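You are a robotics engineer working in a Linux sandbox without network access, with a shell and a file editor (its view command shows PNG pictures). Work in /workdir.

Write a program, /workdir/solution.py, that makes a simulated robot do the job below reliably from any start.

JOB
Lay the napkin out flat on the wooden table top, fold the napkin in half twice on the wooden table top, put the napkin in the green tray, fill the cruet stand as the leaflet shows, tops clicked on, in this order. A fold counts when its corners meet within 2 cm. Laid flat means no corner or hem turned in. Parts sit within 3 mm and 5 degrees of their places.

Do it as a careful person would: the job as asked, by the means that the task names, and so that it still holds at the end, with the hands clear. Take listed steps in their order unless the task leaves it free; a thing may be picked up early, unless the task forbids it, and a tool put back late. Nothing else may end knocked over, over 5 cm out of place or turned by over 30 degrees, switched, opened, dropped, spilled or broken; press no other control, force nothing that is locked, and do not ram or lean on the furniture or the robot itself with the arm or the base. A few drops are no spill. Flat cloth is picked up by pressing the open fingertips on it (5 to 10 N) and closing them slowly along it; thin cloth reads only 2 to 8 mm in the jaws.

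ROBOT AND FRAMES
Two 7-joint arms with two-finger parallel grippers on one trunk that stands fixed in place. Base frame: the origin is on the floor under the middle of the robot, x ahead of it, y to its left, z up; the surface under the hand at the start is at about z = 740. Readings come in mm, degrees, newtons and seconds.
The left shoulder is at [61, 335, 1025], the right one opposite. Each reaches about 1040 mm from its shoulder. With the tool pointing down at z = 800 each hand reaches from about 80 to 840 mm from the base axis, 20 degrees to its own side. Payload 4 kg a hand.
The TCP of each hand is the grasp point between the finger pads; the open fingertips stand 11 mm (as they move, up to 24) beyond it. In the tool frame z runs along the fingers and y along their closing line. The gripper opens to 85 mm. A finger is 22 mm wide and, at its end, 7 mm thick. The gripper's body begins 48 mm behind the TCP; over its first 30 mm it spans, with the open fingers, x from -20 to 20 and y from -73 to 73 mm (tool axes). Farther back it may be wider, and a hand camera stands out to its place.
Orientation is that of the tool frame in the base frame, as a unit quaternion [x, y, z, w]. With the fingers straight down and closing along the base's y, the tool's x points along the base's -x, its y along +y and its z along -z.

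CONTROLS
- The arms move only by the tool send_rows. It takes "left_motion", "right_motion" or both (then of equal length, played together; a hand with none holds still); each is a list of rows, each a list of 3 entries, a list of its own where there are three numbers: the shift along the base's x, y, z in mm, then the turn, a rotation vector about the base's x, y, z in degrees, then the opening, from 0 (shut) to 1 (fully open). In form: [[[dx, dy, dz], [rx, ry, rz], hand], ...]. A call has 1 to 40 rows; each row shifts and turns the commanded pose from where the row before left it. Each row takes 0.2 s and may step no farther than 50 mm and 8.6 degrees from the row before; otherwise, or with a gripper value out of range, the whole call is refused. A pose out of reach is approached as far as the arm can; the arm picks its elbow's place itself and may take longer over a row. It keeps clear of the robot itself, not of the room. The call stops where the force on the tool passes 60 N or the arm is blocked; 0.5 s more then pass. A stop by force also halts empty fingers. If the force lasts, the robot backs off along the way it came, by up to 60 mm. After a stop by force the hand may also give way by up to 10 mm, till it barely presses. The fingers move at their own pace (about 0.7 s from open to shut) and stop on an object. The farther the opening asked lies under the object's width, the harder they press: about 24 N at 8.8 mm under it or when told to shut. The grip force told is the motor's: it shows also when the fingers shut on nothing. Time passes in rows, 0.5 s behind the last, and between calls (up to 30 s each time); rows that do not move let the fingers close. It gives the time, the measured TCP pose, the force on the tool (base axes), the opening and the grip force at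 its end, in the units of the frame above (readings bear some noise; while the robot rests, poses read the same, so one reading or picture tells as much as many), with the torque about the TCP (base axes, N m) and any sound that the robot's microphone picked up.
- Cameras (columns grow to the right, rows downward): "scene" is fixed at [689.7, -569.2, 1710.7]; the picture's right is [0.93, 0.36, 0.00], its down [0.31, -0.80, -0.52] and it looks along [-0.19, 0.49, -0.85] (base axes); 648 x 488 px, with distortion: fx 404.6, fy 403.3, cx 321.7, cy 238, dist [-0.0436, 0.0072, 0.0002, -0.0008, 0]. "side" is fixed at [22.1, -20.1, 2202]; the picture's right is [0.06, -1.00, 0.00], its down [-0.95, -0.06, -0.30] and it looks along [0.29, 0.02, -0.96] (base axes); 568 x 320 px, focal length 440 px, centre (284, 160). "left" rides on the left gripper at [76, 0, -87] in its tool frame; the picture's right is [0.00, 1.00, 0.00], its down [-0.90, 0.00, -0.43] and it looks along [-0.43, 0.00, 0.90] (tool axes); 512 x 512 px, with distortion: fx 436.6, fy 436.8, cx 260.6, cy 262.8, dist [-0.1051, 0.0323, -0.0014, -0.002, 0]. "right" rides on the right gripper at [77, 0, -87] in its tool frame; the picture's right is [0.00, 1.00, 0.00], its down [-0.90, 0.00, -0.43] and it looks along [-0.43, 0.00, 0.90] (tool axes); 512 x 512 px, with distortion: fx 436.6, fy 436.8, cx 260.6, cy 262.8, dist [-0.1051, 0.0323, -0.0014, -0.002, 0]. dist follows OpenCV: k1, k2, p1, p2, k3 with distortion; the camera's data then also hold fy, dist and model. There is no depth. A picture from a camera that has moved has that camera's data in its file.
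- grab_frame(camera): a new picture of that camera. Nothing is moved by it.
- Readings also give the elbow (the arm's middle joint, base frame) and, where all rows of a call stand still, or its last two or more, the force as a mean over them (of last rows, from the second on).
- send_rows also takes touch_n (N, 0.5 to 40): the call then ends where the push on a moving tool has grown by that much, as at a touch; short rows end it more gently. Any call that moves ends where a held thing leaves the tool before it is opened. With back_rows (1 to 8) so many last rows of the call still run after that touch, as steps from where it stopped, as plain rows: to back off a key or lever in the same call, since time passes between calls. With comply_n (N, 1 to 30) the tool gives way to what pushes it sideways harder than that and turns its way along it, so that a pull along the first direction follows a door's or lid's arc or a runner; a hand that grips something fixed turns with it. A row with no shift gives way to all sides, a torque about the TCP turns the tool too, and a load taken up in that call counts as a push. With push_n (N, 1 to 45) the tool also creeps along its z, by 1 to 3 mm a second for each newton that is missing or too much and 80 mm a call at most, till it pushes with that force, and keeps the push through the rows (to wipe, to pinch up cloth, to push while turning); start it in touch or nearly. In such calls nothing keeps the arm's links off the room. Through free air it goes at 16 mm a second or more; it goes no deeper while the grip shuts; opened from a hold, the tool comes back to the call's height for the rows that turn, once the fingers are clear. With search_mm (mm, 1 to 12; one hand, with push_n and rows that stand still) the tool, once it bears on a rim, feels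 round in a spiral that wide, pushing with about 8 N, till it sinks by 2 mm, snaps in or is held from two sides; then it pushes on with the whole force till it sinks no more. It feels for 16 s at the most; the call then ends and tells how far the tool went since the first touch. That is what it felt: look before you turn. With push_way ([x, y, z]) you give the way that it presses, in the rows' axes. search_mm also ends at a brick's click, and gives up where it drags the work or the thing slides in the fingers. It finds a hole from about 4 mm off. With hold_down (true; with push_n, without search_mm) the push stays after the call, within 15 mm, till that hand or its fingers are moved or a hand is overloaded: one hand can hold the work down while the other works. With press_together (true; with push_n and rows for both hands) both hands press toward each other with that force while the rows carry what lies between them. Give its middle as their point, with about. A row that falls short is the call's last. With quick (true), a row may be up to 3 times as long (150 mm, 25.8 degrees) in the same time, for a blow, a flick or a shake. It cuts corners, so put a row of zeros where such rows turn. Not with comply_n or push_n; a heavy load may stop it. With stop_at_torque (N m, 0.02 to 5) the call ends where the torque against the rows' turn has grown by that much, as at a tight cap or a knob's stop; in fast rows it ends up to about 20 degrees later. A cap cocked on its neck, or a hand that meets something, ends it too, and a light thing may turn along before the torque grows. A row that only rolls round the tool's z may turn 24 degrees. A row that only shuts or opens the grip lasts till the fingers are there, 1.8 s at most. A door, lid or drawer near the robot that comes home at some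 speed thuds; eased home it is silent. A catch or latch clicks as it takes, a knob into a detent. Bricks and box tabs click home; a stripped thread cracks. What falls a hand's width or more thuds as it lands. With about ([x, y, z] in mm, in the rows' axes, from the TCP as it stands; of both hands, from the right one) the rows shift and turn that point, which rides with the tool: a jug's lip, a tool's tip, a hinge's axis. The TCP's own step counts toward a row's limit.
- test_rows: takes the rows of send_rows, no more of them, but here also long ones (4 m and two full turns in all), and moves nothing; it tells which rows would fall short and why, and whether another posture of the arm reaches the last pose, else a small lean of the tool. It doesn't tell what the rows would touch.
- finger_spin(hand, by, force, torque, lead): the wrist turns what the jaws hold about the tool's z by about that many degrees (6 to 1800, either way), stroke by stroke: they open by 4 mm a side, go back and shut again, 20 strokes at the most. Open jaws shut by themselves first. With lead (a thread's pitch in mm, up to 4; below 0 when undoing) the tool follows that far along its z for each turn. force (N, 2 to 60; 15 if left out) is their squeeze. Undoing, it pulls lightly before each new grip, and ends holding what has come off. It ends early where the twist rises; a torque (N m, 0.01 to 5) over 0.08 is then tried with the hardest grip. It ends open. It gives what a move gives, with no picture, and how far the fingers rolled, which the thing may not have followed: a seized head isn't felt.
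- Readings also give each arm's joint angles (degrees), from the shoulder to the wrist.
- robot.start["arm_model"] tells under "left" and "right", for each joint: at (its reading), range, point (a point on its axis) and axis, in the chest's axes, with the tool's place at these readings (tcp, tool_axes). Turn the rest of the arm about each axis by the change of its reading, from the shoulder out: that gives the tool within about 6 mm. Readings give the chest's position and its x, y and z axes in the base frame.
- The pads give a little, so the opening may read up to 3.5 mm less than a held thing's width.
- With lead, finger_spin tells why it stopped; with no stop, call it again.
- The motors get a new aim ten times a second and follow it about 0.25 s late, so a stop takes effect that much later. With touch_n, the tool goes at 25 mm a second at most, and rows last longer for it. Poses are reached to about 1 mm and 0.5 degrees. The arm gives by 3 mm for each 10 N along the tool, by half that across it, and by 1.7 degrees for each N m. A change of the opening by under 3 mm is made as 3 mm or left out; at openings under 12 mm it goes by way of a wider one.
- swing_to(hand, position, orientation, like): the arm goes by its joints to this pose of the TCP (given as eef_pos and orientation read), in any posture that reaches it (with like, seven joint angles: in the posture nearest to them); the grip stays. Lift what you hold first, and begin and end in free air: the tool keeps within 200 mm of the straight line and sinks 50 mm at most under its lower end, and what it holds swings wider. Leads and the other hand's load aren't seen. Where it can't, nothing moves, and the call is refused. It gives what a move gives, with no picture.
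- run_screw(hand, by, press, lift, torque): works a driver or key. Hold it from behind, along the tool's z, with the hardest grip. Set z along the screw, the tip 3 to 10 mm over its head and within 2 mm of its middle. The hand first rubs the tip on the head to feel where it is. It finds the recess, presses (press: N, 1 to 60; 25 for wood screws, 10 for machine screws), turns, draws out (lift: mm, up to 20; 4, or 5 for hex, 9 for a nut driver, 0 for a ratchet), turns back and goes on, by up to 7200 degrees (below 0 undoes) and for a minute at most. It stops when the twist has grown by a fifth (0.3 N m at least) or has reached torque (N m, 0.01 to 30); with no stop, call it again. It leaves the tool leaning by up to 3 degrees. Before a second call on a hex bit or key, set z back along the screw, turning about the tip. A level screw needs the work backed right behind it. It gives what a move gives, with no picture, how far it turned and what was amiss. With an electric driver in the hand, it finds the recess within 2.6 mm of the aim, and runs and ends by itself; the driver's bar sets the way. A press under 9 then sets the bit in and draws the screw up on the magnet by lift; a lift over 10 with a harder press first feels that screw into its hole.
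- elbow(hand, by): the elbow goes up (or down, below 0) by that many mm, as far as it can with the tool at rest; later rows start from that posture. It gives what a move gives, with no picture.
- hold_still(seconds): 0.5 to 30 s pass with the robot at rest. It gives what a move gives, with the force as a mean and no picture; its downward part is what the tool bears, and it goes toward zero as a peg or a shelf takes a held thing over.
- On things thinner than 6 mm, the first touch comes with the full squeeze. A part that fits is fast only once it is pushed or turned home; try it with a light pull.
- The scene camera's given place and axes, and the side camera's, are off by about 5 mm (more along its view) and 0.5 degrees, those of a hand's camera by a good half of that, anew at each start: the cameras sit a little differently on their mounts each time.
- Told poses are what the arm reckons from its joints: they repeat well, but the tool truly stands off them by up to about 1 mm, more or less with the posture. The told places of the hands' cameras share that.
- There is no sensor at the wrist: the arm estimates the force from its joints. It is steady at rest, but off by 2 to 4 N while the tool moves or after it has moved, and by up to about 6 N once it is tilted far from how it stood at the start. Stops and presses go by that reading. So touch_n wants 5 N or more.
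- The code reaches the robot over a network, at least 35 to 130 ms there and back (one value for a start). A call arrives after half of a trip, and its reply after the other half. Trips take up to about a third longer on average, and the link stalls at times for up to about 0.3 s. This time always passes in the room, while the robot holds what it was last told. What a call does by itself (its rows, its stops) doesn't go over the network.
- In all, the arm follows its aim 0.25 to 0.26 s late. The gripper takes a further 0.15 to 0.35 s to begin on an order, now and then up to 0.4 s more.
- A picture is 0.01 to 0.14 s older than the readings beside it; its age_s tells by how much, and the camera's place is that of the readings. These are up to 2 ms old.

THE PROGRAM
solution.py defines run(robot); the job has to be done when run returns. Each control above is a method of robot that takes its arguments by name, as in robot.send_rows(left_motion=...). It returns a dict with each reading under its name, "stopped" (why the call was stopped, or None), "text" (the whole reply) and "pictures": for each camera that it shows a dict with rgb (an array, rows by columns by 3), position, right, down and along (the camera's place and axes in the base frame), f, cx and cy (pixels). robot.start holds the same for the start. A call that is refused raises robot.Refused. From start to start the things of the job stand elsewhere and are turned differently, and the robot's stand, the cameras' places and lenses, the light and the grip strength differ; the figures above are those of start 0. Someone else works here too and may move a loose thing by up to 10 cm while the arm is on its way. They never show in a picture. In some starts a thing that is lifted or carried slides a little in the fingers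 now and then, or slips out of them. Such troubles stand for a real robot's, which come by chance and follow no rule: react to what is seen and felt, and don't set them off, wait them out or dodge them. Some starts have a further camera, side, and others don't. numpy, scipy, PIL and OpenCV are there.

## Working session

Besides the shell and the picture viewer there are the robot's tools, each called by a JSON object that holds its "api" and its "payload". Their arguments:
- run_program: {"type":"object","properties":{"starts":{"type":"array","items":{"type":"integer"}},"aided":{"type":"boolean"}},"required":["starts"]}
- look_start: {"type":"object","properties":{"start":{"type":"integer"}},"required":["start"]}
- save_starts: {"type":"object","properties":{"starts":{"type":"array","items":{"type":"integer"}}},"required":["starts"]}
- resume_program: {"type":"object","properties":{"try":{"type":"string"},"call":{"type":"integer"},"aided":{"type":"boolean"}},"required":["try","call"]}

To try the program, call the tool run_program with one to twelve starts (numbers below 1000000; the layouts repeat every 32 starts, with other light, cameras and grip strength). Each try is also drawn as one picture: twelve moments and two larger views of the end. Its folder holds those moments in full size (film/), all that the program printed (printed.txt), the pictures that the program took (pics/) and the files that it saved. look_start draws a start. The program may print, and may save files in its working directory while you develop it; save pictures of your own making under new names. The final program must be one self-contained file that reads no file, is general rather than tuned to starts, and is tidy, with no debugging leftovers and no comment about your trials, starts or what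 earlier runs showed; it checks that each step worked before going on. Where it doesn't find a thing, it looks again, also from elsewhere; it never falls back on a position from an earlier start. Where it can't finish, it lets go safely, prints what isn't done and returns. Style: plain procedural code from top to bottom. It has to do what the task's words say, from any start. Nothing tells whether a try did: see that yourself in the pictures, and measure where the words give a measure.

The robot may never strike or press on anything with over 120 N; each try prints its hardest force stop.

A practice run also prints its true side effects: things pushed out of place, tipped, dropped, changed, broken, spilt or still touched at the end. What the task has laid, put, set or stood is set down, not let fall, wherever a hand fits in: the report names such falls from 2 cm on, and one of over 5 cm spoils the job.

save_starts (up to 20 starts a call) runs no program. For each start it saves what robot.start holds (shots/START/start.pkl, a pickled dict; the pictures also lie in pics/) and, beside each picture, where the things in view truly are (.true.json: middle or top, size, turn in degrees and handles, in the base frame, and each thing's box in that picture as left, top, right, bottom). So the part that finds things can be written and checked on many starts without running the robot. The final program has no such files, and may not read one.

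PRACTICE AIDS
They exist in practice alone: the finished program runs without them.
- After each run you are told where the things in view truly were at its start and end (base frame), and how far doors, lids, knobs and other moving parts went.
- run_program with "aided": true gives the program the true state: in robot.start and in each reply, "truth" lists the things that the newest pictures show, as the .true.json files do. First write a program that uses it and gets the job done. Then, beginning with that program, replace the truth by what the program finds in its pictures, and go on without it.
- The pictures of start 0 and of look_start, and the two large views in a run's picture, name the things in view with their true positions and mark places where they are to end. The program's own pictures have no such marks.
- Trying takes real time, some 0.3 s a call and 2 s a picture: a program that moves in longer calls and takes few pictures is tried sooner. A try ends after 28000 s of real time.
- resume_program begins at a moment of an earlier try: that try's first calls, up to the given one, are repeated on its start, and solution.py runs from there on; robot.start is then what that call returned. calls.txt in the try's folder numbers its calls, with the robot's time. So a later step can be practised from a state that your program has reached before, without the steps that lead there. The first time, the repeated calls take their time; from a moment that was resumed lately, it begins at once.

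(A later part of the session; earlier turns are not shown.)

{"api": "run_program", "payload": {"starts": [640,641,642,643,645,647,669,634,638,615,637,636], "aided": true}}

```text
start 640: the program ran to its end; ended at 279 s after 186 calls; force stops 0; side effects: none; picture: runs/087_start640/film.png
truly, at the start (base frame, mm): napkin middle [419.0, 5.0, 757.0], its own corners [[390.0, 35.0, 741.0], [473.0, 78.0, 761.0], [559.0, 19.0, 741.0], [340.0, -84.0, 747.0]], 32% lying open; wooden table top top [635.0, -135.0, 740.0], turned -90.0 degrees; napkin tray top [421.0, 302.0, 745.0], turned -91.0 degrees; cruet stand middle [383.0, -164.0, 761.0], turned 135.0 degrees; oil cruet middle [570.0, -203.0, 802.0], turned -18.0 degrees; vinegar cruet middle [731.0, -324.0, 762.0], turned 91.0 degrees; cheese shaker middle [594.0, -105.0, 776.0], turned -71.0 degrees; chili shaker middle [527.0, -275.0, 784.0], turned -90.0 degrees; pourer middle [403.0, -418.0, 750.0], turned -135.0 degrees; pourer middle [420.0, -472.0, 753.0], turned -115.0 degrees; shaker top middle [510.0, -357.0, 756.0], turned -90.0 degrees; shaker top middle [528.0, -486.0, 748.0], turned 5.0 degrees; white serving board middle [475.0, -275.0, 744.0], turned -90.0 degrees; green tray middle [421.0, 302.0, 751.0], turned -91.0 degrees; cruet leaflet middle [796.0, -44.0, 873.0], turned -90.0 degrees
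truly, at the end (base frame, mm): napkin middle [473.0, 2.0, 742.0], its own corners [[317.0, -130.0, 741.0], [318.0, 155.0, 741.0], [627.0, 153.0, 741.0], [624.0, -155.0, 741.0]], 94% lying open; wooden table top top [635.0, -135.0, 740.0], turned -90.0 degrees; napkin tray top [421.0, 302.0, 745.0], turned -91.0 degrees; cruet stand middle [355.0, -590.0, 753.0], turned 135.0 degrees; oil cruet middle [612.0, -239.0, 802.0], turned -17.0 degrees; vinegar cruet middle [731.0, -324.0, 762.0], turned 91.0 degrees; cheese shaker middle [605.0, -328.0, 784.0], turned -70.0 degrees; chili shaker middle [527.0, -277.0, 784.0], turned -89.0 degrees; pourer middle [403.0, -418.0, 750.0], turned -135.0 degrees; pourer middle [420.0, -472.0, 753.0], turned -115.0 degrees; shaker top middle [512.0, -359.0, 756.0], turned -89.0 degrees; shaker top middle [528.0, -486.0, 748.0], turned 5.0 degrees; white serving board middle [475.0, -278.0, 744.0], turned -89.0 degrees

start 641: the program ran to its end; ended at 313 s after 174 calls; force stops 0; side effects: none; picture: runs/087_start641/film.png
truly, at the start (base frame, mm): napkin middle [406.0, -82.0, 756.0], its own corners [[376.0, -41.0, 740.0], [430.0, 13.0, 749.0], [500.0, -48.0, 758.0], [328.0, -193.0, 741.0]], 30% lying open; wooden table top top [585.0, -185.0, 740.0], turned -90.0 degrees; napkin tray top [325.0, 255.0, 745.0], turned -80.0 degrees; cruet stand middle [368.0, -278.0, 761.0], turned 176.0 degrees; oil cruet middle [488.0, -160.0, 794.0], turned 160.0 degrees; vinegar cruet middle [542.0, -353.0, 802.0], turned 6.0 degrees; cheese shaker middle [498.0, -258.0, 784.0], turned 101.0 degrees; chili shaker middle [477.0, -325.0, 784.0], turned -90.0 degrees; pourer middle [355.0, -493.0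, 753.0], turned 142.0 degrees; pourer middle [343.0, -533.0, 753.0], turned 161.0 degrees; shaker top middle [447.0, -532.0, 748.0], turned 138.0 degrees; shaker top middle [612.0, -402.0, 752.0], turned 152.0 degrees; white serving board middle [425.0, -325.0, 744.0], turned -90.0 degrees; cruet leaflet middle [753.0, -129.0, 873.0], turned -83.0 degrees; green tray middle [325.0, 255.0, 751.0], turned -80.0 degrees
truly, at the end (base frame, mm): napkin middle [378.0, -50.0, 746.0], its own corners [[243.0, -198.0, 746.0], [242.0, 91.0, 741.0], [466.0, 97.0, 741.0], [506.0, -184.0, 755.0]], 79% lying open; wooden table top top [585.0, -185.0, 740.0], turned -90.0 degrees; napkin tray top [325.0, 255.0, 745.0], turned -80.0 degrees; cruet stand middle [371.0, -658.0, 753.0], turned 176.0 degrees; oil cruet middle [459.0, -410.0, 802.0], turned 160.0 degrees; vinegar cruet middle [542.0, -353.0, 802.0], turned 6.0 degrees; cheese shaker middle [627.0, -321.0, 776.0], turned 101.0 degrees; chili shaker middle [477.0, -325.0, 784.0], turned -90.0 degrees; pourer middle [355.0, -493.0, 753.0], turned 142.0 degrees; pourer middle [343.0, -533.0, 753.0], turned 161.0 degrees; shaker top middle [447.0, -532.0, 748.0], turned 138.0 degrees; shaker top middle [612.0, -402.0, 752.0], turned 152.0 degrees; white serving board middle [425.0, -325.0, 744.0], turned -90.0 degrees

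start 642: the program ran to its end; ended at 276 s after 167 calls; force stops 0; side effects: none; picture: runs/087_start642/film.png
truly, at the start (base frame, mm): napkin middle [413.0, -123.0, 754.0], its own corners [[389.0, -79.0, 741.0], [451.0, -65.0, 788.0], [554.0, -161.0, 741.0], [339.0, -196.0, 741.0]], 35% lying open; wooden table top top [585.0, -285.0, 740.0], turned -90.0 degrees; napkin tray top [331.0, 219.0, 745.0], turned -90.0 degrees; cruet stand middle [308.0, -381.0, 761.0], turned 28.0 degrees; oil cruet middle [475.0, -260.0, 794.0], turned 125.0 degrees; vinegar cruet middle [566.0, -471.0, 802.0], turned -141.0 degrees; cheese shaker middle [482.0, -365.0, 784.0], turned 81.0 degrees; chili shaker middle [475.0, -497.0, 784.0], turned 147.0 degrees; pourer middle [262.0, -571.0, 753.0], turned -100.0 degrees; pourer middle [379.0, -608.0, 753.0], turned 142.0 degrees; shaker top middle [454.0, -619.0, 748.0], turned 133.0 degrees; shaker top middle [585.0, -613.0, 748.0], turned -24.0 degrees; green tray middle [331.0, 219.0, 751.0], turned -90.0 degrees
truly, at the end (base frame, mm): napkin middle [464.0, -102.0, 743.0], its own corners [[615.0, 7.0, 741.0], [606.0, -243.0, 741.0], [317.0, -169.0, 741.0], [311.0, 50.0, 741.0]], 82% lying open; wooden table top top [585.0, -285.0, 740.0], turned -90.0 degrees; napkin tray top [331.0, 219.0, 745.0], turned -90.0 degrees; cruet stand middle [308.0, -714.0, 753.0], turned 27.0 degrees; oil cruet middle [562.0, -386.0, 802.0], turned 125.0 degrees; vinegar cruet middle [566.0, -471.0, 802.0], turned -141.0 degrees; cheese shaker middle [468.0, -385.0, 784.0], turned 81.0 degrees; chili shaker middle [475.0, -497.0, 784.0], turned 147.0 degrees; pourer middle [262.0, -571.0, 753.0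], turned -100.0 degrees; pourer middle [379.0, -608.0, 753.0], turned 142.0 degrees; shaker top middle [454.0, -619.0, 748.0], turned 133.0 degrees; shaker top middle [585.0, -613.0, 748.0], turned -24.0 degrees; white serving board middle [425.0, -425.0, 744.0], turned -90.0 degrees; cruet leaflet middle [756.0, -263.0, 873.0], turned -93.0 degrees

start 643: the program ran to its end; ended at 170 s after 119 calls; force stops 0; side effects: none; picture: runs/087_start643/film.png
truly, at the start (base frame, mm): napkin middle [454.0, -95.0, 756.0], its own corners [[414.0, -71.0, 740.0], [464.0, -16.0, 741.0], [616.0, -64.0, 742.0], [394.0, -199.0, 741.0]], 34% lying open; wooden table top top [585.0, -235.0, 740.0], turned -90.0 degrees; napkin tray top [356.0, 223.0, 745.0], turned -94.0 degrees; cruet stand middle [308.0, -298.0, 761.0], turned 88.0 degrees; oil cruet middle [578.0, -226.0, 794.0], turned -173.0 degrees; vinegar cruet middle [469.0, -390.0, 802.0], turned -11.0 degrees; cheese shaker middle [480.0, -210.0, 776.0], turned 92.0 degrees; chili shaker middle [667.0, -467.0, 776.0], turned 38.0 degrees; pourer middle [373.0, -429.0, 761.0], turned -103.0 degrees; pourer middle [335.0, -539.0, 753.0], turned -107.0 degrees; shaker top middle [453.0, -556.0, 748.0], turned 115.0 degrees; shaker top middle [542.0, -434.0, 756.0], turned 83.0 degrees; white serving board middle [425.0, -375.0, 744.0], turned -90.0 degrees; cruet leaflet middle [739.0, -142.0, 873.0], turned -84.0 degrees; green tray middle [356.0, 223.0, 751.0], turned -94.0 degrees
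truly, at the end (base frame, mm): napkin middle [423.0, -77.0, 741.0], its own corners [[267.0, -236.0, 741.0], [270.0, 75.0, 741.0], [578.0, 80.0, 741.0], [580.0, -229.0, 741.0]], 98% lying open; wooden table top top [585.0, -235.0, 740.0], turned -90.0 degrees; napkin tray top [356.0, 223.0, 745.0], turned -94.0 degrees; cruet stand middle [305.0, -674.0, 753.0], turned 88.0 degrees; oil cruet middle [561.0, -338.0, 802.0], turned -173.0 degrees; vinegar cruet middle [469.0, -390.0, 802.0], turned -11.0 degrees; cheese shaker middle [625.0, -393.0, 776.0], turned 92.0 degrees; chili shaker middle [667.0, -467.0, 776.0], turned 38.0 degrees; pourer middle [371.0, -429.0, 761.0], turned 167.0 degrees; pourer middle [335.0, -539.0, 753.0], turned -107.0 degrees; shaker top middle [453.0, -556.0, 748.0], turned 115.0 degrees; shaker top middle [542.0, -434.0, 756.0], turned 83.0 degrees; white serving board middle [425.0, -375.0, 744.0], turned -90.0 degrees; cruet leaflet middle [739.0, -142.0, 873.0], turned -84.0 degrees

start 645: the program ran to its end; ended at 299 s after 172 calls; force stops 0; side effects: none; picture: runs/087_start645/film.png
truly, at the start (base frame, mm): napkin middle [451.0, -32.0, 756.0], its own corners [[417.0, 0.0, 741.0], [484.0, 47.0, 741.0], [613.0, -37.0, 741.0], [382.0, -131.0, 741.0]], 37% lying open; wooden table top top [635.0, -185.0, 740.0], turned -90.0 degrees; napkin tray top [379.0, 282.0, 745.0], turned -93.0 degrees; cruet stand middle [365.0, -217.0, 761.0], turned -118.0 degrees; oil cruet middle [599.0, -292.0, 802.0], turned -167.0 degrees; vinegar cruet middle [745.0, -431.0, 794.0], turned 124.0 degrees; cheese shaker middle [586.0, -149.0, 776.0], turned 121.0 degrees; chili shaker middle [550.0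, -526.0, 776.0], turned -70.0 degrees; pourer middle [488.0, -487.0, 753.0], turned 5.0 degrees; pourer middle [460.0, -543.0, 753.0], turned 3.0 degrees; shaker top middle [497.0, -386.0, 756.0], turned -114.0 degrees; shaker top middle [587.0, -377.0, 756.0], turned -100.0 degrees; white serving board middle [475.0, -325.0, 744.0], turned -90.0 degrees; green tray middle [379.0, 282.0, 751.0], turned -93.0 degrees; cruet leaflet middle [784.0, -156.0, 873.0], turned -87.0 degrees
truly, at the end (base frame, mm): napkin middle [475.0, -11.0, 741.0], its own corners [[633.0, 137.0, 744.0], [627.0, -171.0, 743.0], [314.0, -161.0, 741.0], [345.0, 127.0, 762.0]], 97% lying open; wooden table top top [635.0, -185.0, 740.0], turned -90.0 degrees; napkin tray top [379.0, 288.0, 745.0], turned -92.0 degrees; cruet stand middle [356.0, -631.0, 753.0], turned -118.0 degrees; oil cruet middle [599.0, -292.0, 802.0], turned -167.0 degrees; vinegar cruet middle [745.0, -431.0, 794.0], turned 124.0 degrees; cheese shaker middle [508.0, -288.0, 784.0], turned 120.0 degrees; chili shaker middle [550.0, -526.0, 776.0], turned -70.0 degrees; pourer middle [488.0, -487.0, 753.0], turned 5.0 degrees; pourer middle [460.0, -543.0, 753.0], turned 3.0 degrees; shaker top middle [497.0, -386.0, 756.0], turned -114.0 degrees; shaker top middle [587.0, -377.0, 756.0], turned -100.0 degrees; white serving board middle [475.0, -325.0, 744.0], turned -90.0 degrees

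start 647: the program ran to its end; ended at 231 s after 154 calls; force stops 0; side effects: none; picture: runs/087_start647/film.png
truly, at the start (base frame, mm): napkin middle [595.0, -165.0, 755.0], its own corners [[556.0, -138.0, 741.0], [596.0, -72.0, 744.0], [733.0, -154.0, 741.0], [512.0, -263.0, 741.0]], 36% lying open; wooden table top top [735.0, -335.0, 740.0], turned -90.0 degrees; napkin tray top [493.0, 130.0, 745.0], turned -94.0 degrees; cruet stand middle [444.0, -418.0, 761.0], turned 35.0 degrees; oil cruet middle [724.0, -279.0, 794.0], turned -40.0 degrees; vinegar cruet middle [682.0, -619.0, 794.0], turned 0.0 degrees; cheese shaker middle [652.0, -395.0, 784.0], turned 177.0 degrees; chili shaker middle [627.0, -475.0, 784.0], turned -90.0 degrees; pourer middle [568.0, -707.0, 753.0], turned -178.0 degrees; pourer middle [492.0, -634.0, 753.0], turned -155.0 degrees; shaker top middle [610.0, -557.0, 756.0], turned -90.0 degrees; shaker top middle [824.0, -559.0, 748.0], turned -23.0 degrees; white serving board middle [575.0, -475.0, 744.0], turned -90.0 degrees; green tray middle [493.0, 130.0, 751.0], turned -94.0 degrees
truly, at the end (base frame, mm): napkin middle [589.0, -155.0, 741.0], its own corners [[402.0, -274.0, 741.0], [473.0, 27.0, 741.0], [777.0, -36.0, 741.0], [707.0, -339.0, 741.0]], 99% lying open; wooden table top top [735.0, -335.0, 740.0], turned -90.0 degrees; napkin tray top [496.0, 142.0, 745.0], turned -93.0 degrees; cruet stand middle [465.0, -469.0, 761.0], turned 36.0 degrees; oil cruet middle [577.0, -629.0, 794.0], turned -40.0 degrees; vinegar cruet middle [682.0, -619.0, 794.0], turned 0.0 degrees; cheese shaker middle [409.0, -621.0, 776.0], turned 177.0 degrees; chili shaker middle [627.0,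 -475.0, 784.0], turned -90.0 degrees; pourer middle [568.0, -707.0, 753.0], turned -178.0 degrees; pourer middle [492.0, -634.0, 753.0], turned -155.0 degrees; shaker top middle [610.0, -557.0, 756.0], turned -90.0 degrees; shaker top middle [824.0, -559.0, 748.0], turned -23.0 degrees; white serving board middle [575.0, -475.0, 744.0], turned -90.0 degrees; green tray middle [496.0, 142.0, 751.0], turned -93.0 degrees

start 669: the program ran to its end; ended at 284 s after 172 calls; force stops 0; side effects: none; picture: runs/087_start669/film.png
truly, at the start (base frame, mm): napkin middle [423.0, -6.0, 755.0], its own corners [[396.0, 26.0, 741.0], [444.0, 76.0, 749.0], [541.0, 12.0, 743.0], [346.0, -89.0, 741.0]], 29% lying open; wooden table top top [585.0, -185.0, 740.0], turned -90.0 degrees; napkin tray top [321.0, 276.0, 745.0], turned -88.0 degrees; cruet stand middle [340.0, -231.0, 761.0], turned -27.0 degrees; oil cruet middle [467.0, -269.0, 802.0], turned -173.0 degrees; vinegar cruet middle [573.0, -413.0, 802.0], turned -1.0 degrees; cheese shaker middle [480.0, -146.0, 776.0], turned 153.0 degrees; chili shaker middle [662.0, -360.0, 776.0], turned -141.0 degrees; pourer middle [307.0, -485.0, 753.0], turned -2.0 degrees; pourer middle [375.0, -481.0, 753.0], turned 144.0 degrees; shaker top middle [450.0, -398.0, 756.0], turned 103.0 degrees; shaker top middle [465.0, -536.0, 748.0], turned 134.0 degrees; white serving board middle [425.0, -325.0, 744.0], turned -90.0 degrees; green tray middle [321.0, 276.0, 751.0], turned -88.0 degrees; cruet leaflet middle [747.0, -80.0, 873.0], turned -97.0 degrees
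truly, at the end (base frame, mm): napkin middle [447.0, -33.0, 742.0], its own corners [[300.0, -187.0, 748.0], [607.0, -181.0, 743.0], [595.0, 77.0, 741.0], [298.0, 119.0, 750.0]], 94% lying open; wooden table top top [585.0, -185.0, 740.0], turned -90.0 degrees; napkin tray top [321.0, 276.0, 745.0], turned -88.0 degrees; cruet stand middle [336.0, -608.0, 753.0], turned -27.0 degrees; oil cruet middle [465.0, -287.0, 802.0], turned -173.0 degrees; vinegar cruet middle [573.0, -413.0, 802.0], turned -1.0 degrees; cheese shaker middle [553.0, -286.0, 784.0], turned 154.0 degrees; chili shaker middle [662.0, -360.0, 776.0], turned -141.0 degrees; pourer middle [307.0, -485.0, 753.0], turned -2.0 degrees; pourer middle [375.0, -481.0, 753.0], turned 144.0 degrees; shaker top middle [450.0, -398.0, 756.0], turned 103.0 degrees; shaker top middle [465.0, -536.0, 748.0], turned 134.0 degrees; white serving board middle [425.0, -325.0, 744.0], turned -90.0 degrees

start 634: the program ran to its end; ended at 304 s after 182 calls; force stops 0; side effects: none; picture: runs/087_start634/film.png
truly, at the start (base frame, mm): napkin middle [361.0, -59.0, 757.0], its own corners [[343.0, -26.0, 740.0], [390.0, 7.0, 753.0], [485.0, -87.0, 741.0], [289.0, -145.0, 741.0]], 28% lying open; wooden table top top [585.0, -235.0, 740.0], turned -90.0 degrees; napkin tray top [314.0, 250.0, 745.0], turned -84.0 degrees; cruet stand middle [306.0, -338.0, 761.0], turned 161.0 degrees; oil cruet middle [561.0, -181.0, 762.0], turned 4.0 degrees; vinegar cruet middle [555.0, -386.0, 802.0], turned -60.0 degrees; cheese shaker middle [489.0, -260.0, 784.0], turned 105.0 degrees; chili shaker middle [530.0, -557.0, 762.0], turned 2.0 degrees; pourer middle [340.0, -585.0,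 753.0], turned -108.0 degrees; pourer middle [387.0, -483.0, 761.0], turned 26.0 degrees; shaker top middle [449.0, -502.0, 753.0], turned 65.0 degrees; shaker top middle [697.0, -467.0, 748.0], turned -160.0 degrees; white serving board middle [417.0, -375.0, 744.0], turned -88.0 degrees; green tray middle [314.0, 250.0, 751.0], turned -84.0 degrees; cruet leaflet middle [748.0, -174.0, 873.0], turned -99.0 degrees
truly, at the end (base frame, mm): napkin middle [401.0, 39.0, 750.0], its own corners [[594.0, 97.0, 741.0], [339.0, 31.0, 741.0], [213.0, 38.0, 741.0], [315.0, 139.0, 745.0]], 43% lying open; wooden table top top [585.0, -235.0, 740.0], turned -90.0 degrees; napkin tray top [314.0, 250.0, 745.0], turned -84.0 degrees; cruet stand middle [432.0, -378.0, 761.0], turned 161.0 degrees; oil cruet middle [433.0, -625.0, 762.0], turned 4.0 degrees; vinegar cruet middle [555.0, -386.0, 802.0], turned -60.0 degrees; cheese shaker middle [625.0, -426.0, 776.0], turned 150.0 degrees; chili shaker middle [530.0, -557.0, 762.0], turned 2.0 degrees; pourer middle [340.0, -585.0, 753.0], turned -108.0 degrees; pourer middle [264.0, -577.0, 753.0], turned 85.0 degrees; shaker top middle [449.0, -502.0, 753.0], turned 65.0 degrees; shaker top middle [697.0, -467.0, 748.0], turned -160.0 degrees; white serving board middle [417.0, -375.0, 744.0], turned -88.0 degrees; cruet leaflet middle [748.0, -174.0, 873.0], turned -99.0 degrees

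start 638: the program ran to its end; ended at 289 s after 184 calls; force stops 0; side effects: none; picture: runs/087_start638/film.png
truly, at the start (base frame, mm): napkin middle [411.0, -4.0, 756.0], its own corners [[377.0, 29.0, 741.0], [419.0, 84.0, 752.0], [541.0, -10.0, 741.0], [366.0, -92.0, 741.0]], 33% lying open; wooden table top top [585.0, -185.0, 740.0], turned -90.0 degrees; napkin tray top [342.0, 260.0, 745.0], turned -98.0 degrees; cruet stand middle [308.0, -265.0, 761.0], turned 159.0 degrees; oil cruet middle [560.0, -245.0, 802.0], turned -90.0 degrees; vinegar cruet middle [477.0, -516.0, 794.0], turned 113.0 degrees; cheese shaker middle [479.0, -158.0, 776.0], turned -154.0 degrees; chili shaker middle [518.0, -321.0, 784.0], turned -22.0 degrees; pourer middle [350.0, -385.0, 761.0], turned -103.0 degrees; pourer middle [360.0, -489.0, 753.0], turned -148.0 degrees; shaker top middle [460.0, -407.0, 756.0], turned -90.0 degrees; shaker top middle [632.0, -483.0, 748.0], turned 54.0 degrees; cruet leaflet middle [737.0, -75.0, 873.0], turned -85.0 degrees; white serving board middle [425.0, -325.0, 744.0], turned -90.0 degrees; green tray middle [342.0, 260.0, 751.0], turned -98.0 degrees
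truly, at the end (base frame, mm): napkin middle [387.0, -41.0, 743.0], its own corners [[234.0, -172.0, 741.0], [230.0, 112.0, 741.0], [546.0, 107.0, 741.0], [517.0, -175.0, 741.0]], 93% lying open; wooden table top top [585.0, -185.0, 740.0], turned -90.0 degrees; napkin tray top [342.0, 260.0, 745.0], turned -98.0 degrees; cruet stand middle [307.0, -619.0, 753.0], turned 159.0 degrees; oil cruet middle [627.0, -347.0, 794.0], turned -90.0 degrees; vinegar cruet middle [477.0, -516.0, 794.0], turned 113.0 degrees; cheese shaker middle [444.0, -291.0, 784.0], turned -154.0 degrees; chili shaker middle [518.0, -321.0, 784.0], turned -22.0 degrees; pourer middle [347.0, -384.0, 761.0], turned 167.0 degrees; pourer middle [360.0, -489.0, 753.0], turned -148.0 degrees; shaker top middle [460.0, -407.0, 756.0], turned -90.0 degrees; shaker top middle [632.0, -483.0, 748.0], turned 54.0 degrees; white serving board middle [425.0, -325.0, 744.0], turned -90.0 degrees

start 615: the program ran to its end; ended at 248 s after 160 calls; force stops 0; side effects: none; picture: runs/087_start615/film.png
truly, at the start (base frame, mm): napkin middle [595.0, -165.0, 755.0], its own corners [[556.0, -138.0, 741.0], [596.0, -72.0, 744.0], [733.0, -154.0, 741.0], [512.0, -263.0, 741.0]], 36% lying open; wooden table top top [735.0, -335.0, 740.0], turned -90.0 degrees; napkin tray top [493.0, 130.0, 745.0], turned -94.0 degrees; cruet stand middle [444.0, -418.0, 761.0], turned 35.0 degrees; oil cruet middle [724.0, -279.0, 794.0], turned -40.0 degrees; vinegar cruet middle [682.0, -619.0, 794.0], turned 0.0 degrees; cheese shaker middle [652.0, -395.0, 784.0], turned 177.0 degrees; chili shaker middle [627.0, -475.0, 784.0], turned -90.0 degrees; pourer middle [568.0,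 -707.0, 753.0], turned -178.0 degrees; pourer middle [492.0, -634.0, 753.0], turned -155.0 degrees; shaker top middle [610.0, -557.0, 756.0], turned -90.0 degrees; shaker top middle [824.0, -559.0, 748.0], turned -23.0 degrees; white serving board middle [575.0, -475.0, 744.0], turned -90.0 degrees; green tray middle [493.0, 130.0, 751.0], turned -94.0 degrees
truly, at the end (base frame, mm): napkin middle [496.0, -188.0, 741.0], its own corners [[341.0, -33.0, 742.0], [655.0, -35.0, 741.0], [647.0, -342.0, 747.0], [344.0, -340.0, 741.0]], 98% lying open; wooden table top top [735.0, -335.0, 740.0], turned -90.0 degrees; napkin tray top [493.0, 130.0, 745.0], turned -94.0 degrees; cruet stand middle [466.0, -473.0, 761.0], turned 35.0 degrees; oil cruet middle [578.0, -633.0, 794.0], turned -40.0 degrees; vinegar cruet middle [682.0, -619.0, 794.0], turned 0.0 degrees; cheese shaker middle [409.0, -625.0, 776.0], turned 176.0 degrees; chili shaker middle [627.0, -475.0, 784.0], turned -90.0 degrees; pourer middle [568.0, -707.0, 753.0], turned -178.0 degrees; pourer middle [492.0, -634.0, 753.0], turned -155.0 degrees; shaker top middle [610.0, -557.0, 756.0], turned -90.0 degrees; shaker top middle [824.0, -559.0, 748.0], turned -23.0 degrees; white serving board middle [575.0, -475.0, 744.0], turned -90.0 degrees; green tray middle [493.0, 130.0, 751.0], turned -94.0 degrees

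start 637: the program ran to its end; ended at 309 s after 176 calls; force stops 0; side effects: none; picture: runs/087_start637/film.png
truly, at the start (base frame, mm): napkin middle [423.0, -6.0, 755.0], its own corners [[396.0, 26.0, 741.0], [444.0, 76.0, 749.0], [541.0, 12.0, 743.0], [346.0, -89.0, 741.0]], 29% lying open; wooden table top top [585.0, -185.0, 740.0], turned -90.0 degrees; napkin tray top [321.0, 276.0, 745.0], turned -88.0 degrees; cruet stand middle [340.0, -231.0, 761.0], turned -27.0 degrees; oil cruet middle [467.0, -269.0, 802.0], turned -173.0 degrees; vinegar cruet middle [573.0, -413.0, 802.0], turned -1.0 degrees; cheese shaker middle [480.0, -146.0, 776.0], turned 153.0 degrees; chili shaker middle [662.0, -360.0, 776.0], turned -141.0 degrees; pourer middle [307.0, -485.0, 753.0], turned -2.0 degrees; pourer middle [375.0, -481.0, 753.0], turned 144.0 degrees; shaker top middle [450.0, -398.0, 756.0], turned 103.0 degrees; shaker top middle [465.0, -536.0, 748.0], turned 134.0 degrees; white serving board middle [425.0, -325.0, 744.0], turned -90.0 degrees; green tray middle [321.0, 276.0, 751.0], turned -88.0 degrees; cruet leaflet middle [747.0, -80.0, 873.0], turned -97.0 degrees
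truly, at the end (base frame, mm): napkin middle [378.0, -30.0, 742.0], its own corners [[214.0, -148.0, 741.0], [518.0, -192.0, 750.0], [538.0, 118.0, 741.0], [232.0, 116.0, 741.0]], 92% lying open; wooden table top top [585.0, -185.0, 740.0], turned -90.0 degrees; napkin tray top [321.0, 276.0, 745.0], turned -88.0 degrees; cruet stand middle [337.0, -609.0, 753.0], turned -28.0 degrees; oil cruet middle [465.0, -288.0, 802.0], turned -174.0 degrees; vinegar cruet middle [573.0, -413.0, 802.0], turned -1.0 degrees; cheese shaker middle [554.0, -288.0, 784.0], turned 153.0 degrees; chili shaker middle [662.0, -360.0, 776.0], turned -141.0 degrees; pourer middle [307.0, -485.0, 753.0], turned -2.0 degrees; pourer middle [375.0, -481.0, 753.0], turned 144.0 degrees; shaker top middle [450.0, -398.0, 756.0], turned 103.0 degrees; shaker top middle [465.0, -536.0, 748.0], turned 134.0 degrees; white serving board middle [425.0, -325.0, 744.0], turned -90.0 degrees

start 636: the program ran to its end; ended at 188 s after 120 calls; force stops 0; side effects: none; picture: runs/087_start636/film.png
truly, at the start (base frame, mm): napkin middle [519.0, -25.0, 755.0], its own corners [[501.0, 8.0, 741.0], [544.0, 61.0, 742.0], [634.0, 11.0, 744.0], [445.0, -126.0, 741.0]], 33% lying open; wooden table top top [685.0, -185.0, 740.0], turned -90.0 degrees; napkin tray top [419.0, 323.0, 745.0], turned -88.0 degrees; cruet stand middle [434.0, -221.0, 761.0], turned 15.0 degrees; oil cruet middle [653.0, -260.0, 802.0], turned 161.0 degrees; vinegar cruet middle [762.0, -388.0, 794.0], turned 59.0 degrees; cheese shaker middle [665.0, -132.0, 776.0], turned 93.0 degrees; chili shaker middle [562.0, -360.0, 784.0], turned 174.0 degrees; pourer middle [505.0, -509.0,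 753.0], turned -6.0 degrees; pourer middle [382.0, -499.0, 753.0], turned 7.0 degrees; shaker top middle [552.0, -422.0, 756.0], turned 97.0 degrees; shaker top middle [765.0, -487.0, 748.0], turned 100.0 degrees; white serving board middle [525.0, -325.0, 744.0], turned -90.0 degrees; green tray middle [419.0, 323.0, 751.0], turned -88.0 degrees
truly, at the end (base frame, mm): napkin middle [501.0, 7.0, 741.0], its own corners [[347.0, -153.0, 741.0], [343.0, 158.0, 741.0], [652.0, 164.0, 741.0], [660.0, -146.0, 741.0]], 100% lying open; wooden table top top [685.0, -185.0, 740.0], turned -90.0 degrees; napkin tray top [419.0, 323.0, 745.0], turned -88.0 degrees; cruet stand middle [437.0, -319.0, 761.0], turned 14.0 degrees; oil cruet middle [645.0, -286.0, 802.0], turned 161.0 degrees; vinegar cruet middle [762.0, -388.0, 794.0], turned 59.0 degrees; cheese shaker middle [662.0, -374.0, 784.0], turned 94.0 degrees; chili shaker middle [562.0, -360.0, 784.0], turned 174.0 degrees; pourer middle [505.0, -509.0, 753.0], turned -6.0 degrees; pourer middle [382.0, -499.0, 753.0], turned 7.0 degrees; shaker top middle [552.0, -422.0, 756.0], turned 97.0 degrees; shaker top middle [765.0, -487.0, 748.0], turned 100.0 degrees; white serving board middle [525.0, -325.0, 744.0], turned -90.0 degrees
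```

```bash
cd /workdir; python3 dev/t37.py 087 | cut -c1-500; for d in runs/087_*; do echo "== $d"; grep -E "holds|WIPE|SEE|UNFIN|CRASH|DONE|laid" $d/log.txt | sed -E 's/sides.*//; s/worth.*//' | cut -c1-80 | tr '\n' ';' | sed 's/  */ /g' | cut -c1-1500; echo; done
```

```text
615 SP SP [015- .9 c3:34z1] DR DR DR [018- .98 ]
634 SP SP [016- .9 c2:35z21] DR DR [018- .94 c2:32z22] SP
636 SP [012- .95 ] DR DR [014- .0 ]
637 SP SP SP SP [021+ .92 c0:39z1]
638 SP SP [014- .86 c0:38z1 c1:24z1 c3:31z1] DR DR [016- .92 c0:22z1 c3:31z1] DR [018- .92 c0:18z1 c3:32z1] DR [020- .93 c0:18z1 c3:32z1] DR [022- .93 c0:19z1 c3:32z1]
640 SP [014- .89 c0:29z1] DR DR [016- .93 c0:26z1] DR [018- .94 c0:23z1] DR [020- .94 c0:24z1] DR [022- .94 c0:26z1] DR [024- .94 c0:26z1]
641 SP SP SP SP
642 SP SP [015- .85 c2:108z1] SP DR DR [019- .82 c0:31z1 c1:31z1 c2:95z1]
643 SP [012- .94 ] DR DR [014- .98 ]
645 SP [011- .84 c0:25z1 c2:25z11 c3:81z1] SP [013- .91 c3:52z17] DR [015- .93 c3:49z16] DR [017- .94 c3:49z15] SP [019- .9 c3:53z23] DR DR [021- .97 c3:31z22]
647 SP [013- .88 c1:18z1] DR DR DR DR [015- .98 ] DR DR [017- .99 ]
669 SP SP [014+ .81 c0:23z16 c1:18z1 c3:107z1] SP [016+ .9 c1:24z1 c2:79z1 c3:18z10] DR DR [018+ .92 c2:81z1] DR [020+ .94 c2:52z1]
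== runs/087_start615
DONE first_look t19 real 47; SEE n008.png 0.36 st24 ;DONE clear_work_area t87 real 175; SEE n011.png 0.36 st24 ; holds CC span 171 way 1 angle 40 final True ; WIPE True [2.2, 2.2] t127; SEE n013.png 0.8 st10 ; holds CC span 231 way -1 angle 165 final True ; laid [ 762. -175.] [ 372. -175.] span 207 l o2.2 err 2 r o2.2 err 1; SEE n015.png 0.9 st11 ; SEE n018.png 0.98 st7 ;DONE lay_flat t248 real 713;

== runs/087_start634
DONE first_look t15 real 38; SEE n009.png 0.28 st53 ;DONE clear_work_area t107 real 215; SEE n012.png 0.28 st69 ; holds CC span 141 way 1 angle 6 final False ; laid [235. -65.] [585. -65.] span 226 l o2.0 err 1 r o2.0 err 1; SEE n014.png 0.6 st26 ; holds CC span 232 way 1 angle -173 final False ; WIPE True [2.0, 2.3] t203; SEE n016.png 0.9 st13 ; SEE n018.png 0.94 st9 ; holds CC span 240 way 1 angle -177 final True ; WIPE True [2.0, 0.0] t288; SEE n021.png 0.43 st131 ;UNFINISHED lay_flat time cap;

== runs/087_start636
DONE first_look t14 real 36; SEE n007.png 0.33 st40 ;DONE clear_work_area t87 real 164; SEE n010.png 0.33 st37 ; holds CC span 163 way 1 angle 32 final True ; WIPE True [2.0, 2.0] t133; SEE n012.png 0.95 st7 ; SEE n014.png 1.0 st5 ;DONE lay_flat t188 real 436;

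== runs/087_start637
DONE first_look t15 real 37; SEE n007.png 0.29 st60 ;DONE clear_work_area t108 real 210; SEE n013.png 0.29 st63 ; holds Ca span 143 way 1 angle -158 final False ; laid [288. -22.] [581. -22.] span 127 l o1.9 err 1 r o0.0 err 2; SEE n015.png 0.37 st24 ; holds aC span 261 way 1 angle 0 final False ; laid [235. -22.] [581. -22.] span 266 l o2.5 err 1 r o1.9 err 1; SEE n017.png 0.35 st33 ; holds CC span 210 way 1 angle 124 final True ; WIPE True [1.6, 8.7] t248; SEE n019.png 0.72 st23 ; holds CC span 231 way -1 angle 90 final True ; laid [628. -22.] [245. -22.] span 208 l o1.9 err 1 r o1.9 err 2; SEE n021.png 0.92 st8 ;UNFINISHED lay_flat time cap;

== runs/087_start638
DONE first_look t15 real 40; SEE n007.png 0.33 st67 ;DONE clear_work_area t84 real 173; SEE n010.png 0.33 st24 ; holds CC span 148 way 1 angle 27 final True ; WIPE True [2.0, 2.0] t125; SEE n012.png 0.8 st15 ; holds CC span 205 way -1 angle 91 final True ; laid [612. -37.] [245. -37.] span 195 l o2.0 err 1 r o11.5 err 1; SEE n014.png 0.86 st11 ; SEE n016.png 0.92 st10 ; SEE n018.png 0.92 st9 ; SEE n020.png 0.93 st9 ; SEE n022.png 0.93 st9 ;UNFINISHED lay_flat time cap;

== runs/087_start640
DONE first_look t14 real 36; SEE n007.png 0.32 st41 ; SEE n009.png 0.39 st24 ;DONE clear_work_area t100 real 214; SEE n012.png 0.39 st25 ; holds CC span 204 way 1 angle 40 final True ; WIPE True [1.9, 1.9] t144; SEE n014.png 0.89 st12 ; SEE n016.png 0.93 st17 ; SEE n018.png 0.94 st10 ; SEE n020.png 0.94 st10 ; SEE n022.png 0.94 st9 ; SEE n024.png 0.94 st10 ;UNFINISHED lay_flat time cap;

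== runs/087_start641
DONE first_look t30 real 71; SEE n010.png 0.3 st27 ;DONE clear_work_area t108 real 222; SEE n013.png 0.3 st26 ; holds CC span 158 way 1 angle 42 final False ; laid [235. -43.] [569. -43.] span 205 l o2.9 err 1 r o2.0 err 0; SEE n015.png 0.61 st21 ; holds Ca span 170 way 1 angle -8 final False ; WIPE True [2.0, 2.0] t206; SEE n017.png 0.7 st15 ; holds Ca span 173 way 1 angle -177 final False ; WIPE True [2.3, 2.0] t255; SEE n019.png 0.75 st13 ; holds CC span 211 way -1 angle 80 final True ; laid [616. -43.] [245. -43.] span 191 l o2.0 err 1 r o2.0 err 2; SEE n021.png 0.79 st27 ;UNFINISHED lay_flat time cap;

== runs/087_start642
DONE first_look t21 real 47; SEE n008.png 0.35 st53 ;DONE clear_work_area t85 real 167; SEE n011.png 0.35 st48 ; holds Ca span 157 way 1 angle 16 final False ; laid [243. -98.] [605. -98.] span 172 l o2.0 err 1 r o2.0 err 1; SEE n013.png 0.76 st25 ; holds CC span 231 way 1 angle 179 final True ; WIPE True [2.0, 1.6] t175; SEE n015.png 0.85 st11 ; holds CC span 228 way 1 angle 180 final True ; WIPE True [2.0, 2.0] t230; SEE n017.png 0.8 st12 ; SEE n019.png 0.82 st12 ;UNFINISHED lay_flat time cap;

== runs/087_start643
DONE first_look t13 real 36; SEE n007.png 0.35 st26 ;DONE clear_work_area t83 real 182; SEE n010.png 0.35 st34 ; holds CC span 184 way 1 angle 28 final True ; WIPE True [1.9, 1.9] t122; SEE n012.png 0.94 st8 ; SEE n014.png 0.98 st8 ;DONE lay_flat t170 real 439;

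== runs/087_start645
DONE first_look t14 real 33; SEE n006.png 0.37 st23 ;DONE clear_work_area t67 real 130; SEE n009.png 0.37 st31 ; holds Ca span 149 way 1 angle 27 final False ; laid [242. -19.] [611. -19.] span 173 l o2.0 err 1 r o2.0 err 1; SEE n011.png 0.84 st24 ; holds CC span 219 way 1 angle 15 final False ; WIPE True [2.0, 2.0] t161; SEE n013.png 0.91 st21 ; SEE n015.png 0.93 st25 ; SEE n017.png 0.94 st23 ; holds CC span 240 way 1 angle -9 final True ; WIPE True [2.0, 2.0] t249; SEE n019.png 0.9 st17 ; SEE n021.png 0.97 st16 ;UNFINISHED lay_flat time cap;

== runs/087_start647
DONE first_look t20 real 50; SEE n008.png 0.36 st25 ;DONE clear_work_area t88 real 181; SEE n011.png 0.36 st24 ; holds CC span 170 way 1 angle 41 final True ; WIPE True [1.5, 2.0] t133; SEE n013.png 0.88 st13 ; SEE n015.png 0.98 st4 ; SEE n017.png 0.99 st4 ;DONE lay_flat t231 real 589;

== runs/087_start669
DONE first_look t14 real 38; SEE n007.png 0.29 st65 ;DONE clear_work_area t82 real 164; SEE n010.png 0.29 st59 ; holds Ca span 141 way 1 angle -158 final False ; laid [254. -25.] [577. -25.] span 161 l o1.9 err 0 r o1.9 err 1; SEE n012.png 0.51 st29 ; holds CC span 163 way -1 angle 109 final False ; laid [624. -25.] [245. -25.] span 238 l o1.9 err 1 r o2.4 err 1; SEE n014.png 0.81 st16 ; holds CC span 230 way 1 angle -2 final True ; WIPE True [1.9, 1.6] t217; SEE n016.png 0.9 st23 ; SEE n018.png 0.92 st22 ; SEE n020.png 0.94 st9 ;UNFINISHED lay_flat time cap;
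```

```bash
cd /workdir; python3 - <<'E'
import cv2,numpy as np
L=[('640','014'),('640','016'),('640','024'),('638','012'),('638','014'),('638','022'),('645','011'),('645','013'),('645','017'),('645','019'),('645','021'),('642','013'),('642','015'),('642','017'),('642','019'),('669','016'),('669','020'),('634','016'),('634','018'),('641','019')]
ims=[]
for s,n in L:
    im=cv2.imread(f'runs/087_start{s}/n{n}.png'); cv2.putText(im,s+' '+n,(4,18),0,0.6,(255,255,255),2); ims.append(im)
cv2.imwrite('/tmp/m087.png',np.vstack([np.hstack(ims[i:i+5]) for i in range(0,20,5)]))
E
cat dev/p6_cloth.py
```

```text
# ---------------------------------------------------------------- seeing the napkin

# The napkin's side, its stripes and the narrower stripe along each hem.
NAPKIN, STRIPE, HEM_STRIPE = 312.0, 14.65, 9.5


def napkin_shape(pictures, middle, z=TABLE + 1):
    """The napkin as seen from straight above: its outline, anticlockwise, and its cells of one mm. None if not in view."""
    red, places = plan_view(pictures, "red", middle, 360, z, 1)
    free = on_table(places)
    red = (free & (red > 0.5)).astype(np.uint8)
    checks = cv2.morphologyEx(red, cv2.MORPH_CLOSE, disc(31))
    cloth, pale = (plan_view(pictures, name, middle, 360, z, 1)[0] for name in ("cloth", "paleness"))
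    cloth = (cloth > 0.5) & (pale > 0.7 * np.median(np.r_[pale[red > 0], 0]))
    rim = cv2.dilate(red, disc(31)) & cloth & (board_distance(places[..., :2]) > 1)
    rim[rim > 0] = room_at(places[rim > 0], ["tray"]) > 3
    count, labels, sizes, _ = cv2.connectedComponentsWithStats(cv2.morphologyEx(checks | rim, cv2.MORPH_OPEN, disc(5)))
    if count < 2 or sizes[1:, cv2.CC_STAT_AREA].max() < 5000:
        return None
    mask = ndimage.binary_fill_holes(labels == 1 + np.argmax(sizes[1:, cv2.CC_STAT_AREA]))
    border = max(cv2.findContours(mask.astype(np.uint8), cv2.RETR_EXTERNAL, cv2.CHAIN_APPROX_NONE)[0], key=len)[:, 0]
    line = ndimage.gaussian_filter1d(places[border[:, 1], border[:, 0], :2], 1.5, axis=0, mode="wrap")
    if cv2.contourArea(line.astype(np.float32), oriented=True) < 0:
        line = line[::-1]
    return {"outline": line, "cells": places[mask][:, :2], "z": z}


def add_relief(shape, second):
    """Notes how high the napkin stands everywhere: at that level its checks agree between its picture and a second one."""
    levels, likeness = np.arange(-8.0, 56.0), []
    for z in levels:
        views = [plan_view([picture], "light", shape["cells"].mean(0), 250, TABLE + z, 2) for picture in (shape["picture"], second)]
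        one, other = (view - blurred(view, 2.4) for view, _ in views)
        likeness.append(blurred(one * other, 2.4) / np.sqrt((blurred(one ** 2, 2.4) + 2e-4) * (blurred(other ** 2, 2.4) + 2e-4)))
    shape["relief"] = np.where(np.max(likeness, 0) > 0.55, levels[np.argmax(likeness, 0)], 20).astype(np.float32)
    shape["origin"] = shape["cells"].mean(0) - 250
    shape["relief"] -= min(bulge(shape, shape["cells"][::5], 5), 5)
    for picture in (shape["picture"], second):
        seen = sample(picture["clear"], project(picture, views[0][1] - UP * levels[-1]))
        shape["relief"][ndimage.minimum_filter(seen, 17) < 0.5] = 3


def bulge(shape, points, percent=85):
    """How high the napkin stands at the highest of some points. A single layer lies flat; a fold stands up as a roll."""
    return float(np.percentile(sample(shape["relief"], (points - shape["origin"])[:, ::-1] / 2), percent))


def check_likeness(redness, stripes):
    """How like each row of samples is to each of the check patterns; these are told as stripe numbers along both threads."""
    patterns = np.array([0.0, 0.4, 1.0])[(np.floor(stripes) % 2).sum(-1).astype(int)]
    redness, patterns = (layer - layer.mean(1, keepdims=True) for layer in (redness, patterns))
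    return redness @ patterns.T / np.outer(np.linalg.norm(redness, axis=1) + 0.1, np.linalg.norm(patterns, axis=1))


def hem_match(picture, point, along, inward):
    """How well the napkin's edge has the stripes of a hem about a point. Along a fold they run askew or begin elsewhere."""
    patch = np.mgrid[-18:19:3, 2:23:2.5].reshape(2, -1).T
    places = point + (patch + np.array([[0, -2], [0, 0], [0, 2]])[:, None]) @ np.array([along, inward])
    redness = sample(softened(picture, "redness", 0.5), project(picture, np.insert(places, 2, TABLE + 1, axis=-1)))
    return check_likeness(redness, (patch - [0, HEM_STRIPE]) / STRIPE + np.mgrid[0:2:0.2, 0:2].reshape(2, -1).T[:, None]).max()


def about_corners(picture, name, sigma, values, points, z):
    """A cue at points that are told along the two hems of corners (x, y, heading of the first hem)."""
    places = np.insert(values[:, None, :2], 2, z, axis=-1) + points @ turn(np.outer(values[:, 2], -UP))[:, :2]
    return sample(softened(picture, name, sigma / 2), project(picture, places))


def checks_match(picture, values, sigma, z):
    """How well the checks inside corners match, for each colouring of the stripes at their two hems."""
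    patch = np.mgrid[2:39:3, 2:39:3].reshape(2, -1).T
    stripes = (patch - HEM_STRIPE) / STRIPE + 1 + np.array([(0, 0), (0, 1), (1, 0), (1, 1)])[:, None]
    return check_likeness(about_corners(picture, "redness", sigma, values, patch, z), stripes)


def corner_match(picture, values, sigma):
    """How well corners match that have cloth inside their hems and none outside."""
    steps = np.arange(2.0, 39.0, 3.0)
    hems = [np.vstack([np.c_[steps, 0 * steps + side], np.c_[0 * steps + side, steps]]) for side in (2.0, -2.0)]
    inside, outside = (about_corners(picture, "cloth", sigma, values, points, TABLE + 2) for points in hems)
    return checks_match(picture, values, sigma, TABLE + 2) * np.maximum((inside - outside).mean(1, keepdims=True), 0)


def corner_near(picture, point, yaw, reach):
    """The best match for a corner of the napkin near a point: its place, its two hems, their colours and its score."""
    guesses = grid_about(point, reach, 3, yaw + np.arange(-20, 21, 5))
    values, score = best_fit(lambda values, sigma: corner_match(picture, values, sigma).max(1), guesses, [1.5, 1.5, 3])
    second_is_red, first_is_red = divmod(int(corner_match(picture, values[None], 1.0).argmax()), 2)
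    return {"point": values[:2], "hems": direction(values[2] + np.array([0, 90])).T, "red": (first_is_red, second_is_red), "score": score}


def true_corners(shape):
    """The corners of the outline, each with how well it has the stripes of the napkin's own corners."""
    line = shape["outline"]
    ahead, behind = (np.roll(line, step, axis=0) - line for step in (-22, 22))
    angle = (heading(behind.T) - heading(ahead.T)) % 360
    sharpest = np.nonzero((angle == ndimage.minimum_filter1d(angle, 31, mode="wrap")) & (angle < 135))[0]
    return [corner_near(shape["picture"], line[index], heading(ahead[index]) + angle[index] / 2 - 45, 6) for index in sharpest]


def as_rectangle(shape):
    """Straight lines through the outline's four sides: their corners, anticlockwise from the near right, their lengths and its worst stray."""
    line = shape["outline"]
    corners = cv2.boxPoints(cv2.minAreaRect(line.astype(np.float32))).astype(float)
    corners = corners[np.argsort(heading((corners - corners.mean(0)).T))]
    for _ in range(3):
        sides = []
        for first, second in zip(corners, np.roll(corners, -1, axis=0)):
            along = unit(second - first)
            share, off = (line - first) @ along / distance(first, second), (line - first) @ [-along[1], along[0]]
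            near = line[(share > 0.08) & (share < 0.92) & (np.abs(off) < 40)]
            vx, vy, x, y = cv2.fitLine(np.vstack([near, first, second]).astype(np.float32), cv2.DIST_HUBER, 2, 0.01, 0.01)[:, 0]
            sides.append([vy, -vx, vy * x - vx * y])
        corners = np.array([np.linalg.lstsq(pair[:, :2], pair[:, 2], rcond=None)[0]
                            for pair in np.stack([np.roll(sides, 1, axis=0), sides], 1)])
    stray = max(abs(cv2.pointPolygonTest(corners.astype(np.float32), point.tolist(), True)) for point in line[::3])
    gaps = np.linalg.norm(line[:, None] - corners, axis=2).min(0)
    return corners, np.linalg.norm(np.roll(corners, -1, axis=0) - corners, axis=1), max(stray, gaps.max() - 3)


def open_share(shape):
    return len(shape["cells"]) / NAPKIN ** 2


def free_tips(shape):
    """For each corner of the spread napkin, its tip if that is pointed and lies flat on the table, or else None."""
    corners, line, tips = as_rectangle(shape)[0], shape["outline"], []
    for corner in corners:
        outward = unit(corner - corners.mean(0))
        index = np.argmax(line @ outward)
        ahead, behind = (unit(line[(index + step) % len(line)] - line[index]) for step in (15, -15))
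        height = bulge(shape, line[index] - outward * 9 + np.mgrid[-4:5:2, -4:5:2].reshape(2, -1).T, 50)
        tips.append(line[index] if ahead @ behind > direction(122)[0] and height < 9 else None)
    return tips


def nothing_turned_in(shape, deepest_dent):
    """Whether the spread napkin shows its own corners and hems. Opposite hems differ in colour; one turned in shows the wrong one."""
    rough, _, stray = as_rectangle(shape)
    corners = [corner_near(shape["picture"], point, heading(after - point), 9) for point, after in zip(rough, np.roll(rough, -1, axis=0))]
    points, reds = (np.array([corner[key] for corner in corners]) for key in ("point", "red"))
    colours_fit = all(reds[:, 0] == np.roll(reds[:, 1], -1)) and all(reds[:, 0] != np.roll(reds[:, 0], 2))
    dent = max(cv2.pointPolygonTest(points.astype(np.float32), point.tolist(), True) for point in shape["outline"][::3])
    shortest = np.linalg.norm(points - np.roll(points, 1, axis=0), axis=1).min()
    return colours_fit and min(corner["score"] for corner in corners) > 0.22 and max(dent, stray + 2) < deepest_dent and shortest > NAPKIN - 16


def hem_middle(picture, first, second):
    """The napkin's own middle on the side from one corner to the next: the nearest place where its stripes change."""
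    along, middle = unit(second - first), (first + second) / 2
    offsets, depths = np.arange(-2 * STRIPE, 2 * STRIPE, 0.5), np.arange(3, 3 + 2 * STRIPE)
    places = at_height(middle, TABLE + 1) + offsets[:, None, None] * at_height(along, 0) + depths[:, None] * np.cross(UP, at_height(along, 0))
    profile = sample(softened(picture, "redness", 0.5), project(picture, places)).mean(1)
    reddest = np.angle((profile - profile.mean()) @ np.exp(1j * np.pi * offsets / STRIPE)) * STRIPE / np.pi
    return middle + along * wrap(reddest + STRIPE / 2, STRIPE)


def corner_gap(shape, red, loose):
    """How far apart the corners of the twice folded napkin lie. The top one is found by its checks, the others by where they jut out."""
    corners, sides, stray = as_rectangle(shape)
    corner, yaw = corners[loose], heading(corners[loose - 2] - corners[loose]) - 45
    hems = direction(yaw + np.array([0, 90])).T
    middle, line = corner + np.array([9, 9]) @ hems, (shape["outline"] - corner) @ hems.T
    if stray > 18 or np.abs(sides - NAPKIN / 2 - 4).max() > 20:
        return np.inf

    def score(values, sigma):
        too_far = np.abs((values[:, :2] - middle) @ hems.T).max(1) > STRIPE
        return checks_match(shape["picture"], values, sigma, shape["z"] + 5)[:, red[0] + 2 * red[1]] - too_far

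    top, match = best_fit(score, grid_about(middle, 18, 3, yaw + np.arange(-15, 16, 5)), [1.5, 1.5, 3])
    along, across = hems @ (top[:2] - corner) - line[np.linalg.norm(line, axis=1) < 45].min(0)
    too_long, too_wide = np.ptp(line[line[:, 1] < 45, 0]) - NAPKIN / 2, np.ptp(line[line[:, 0] < 45, 1]) - NAPKIN / 2
    return float(np.hypot(max(along, too_long), max(across, too_wide))) if match > 0.75 else np.inf
```

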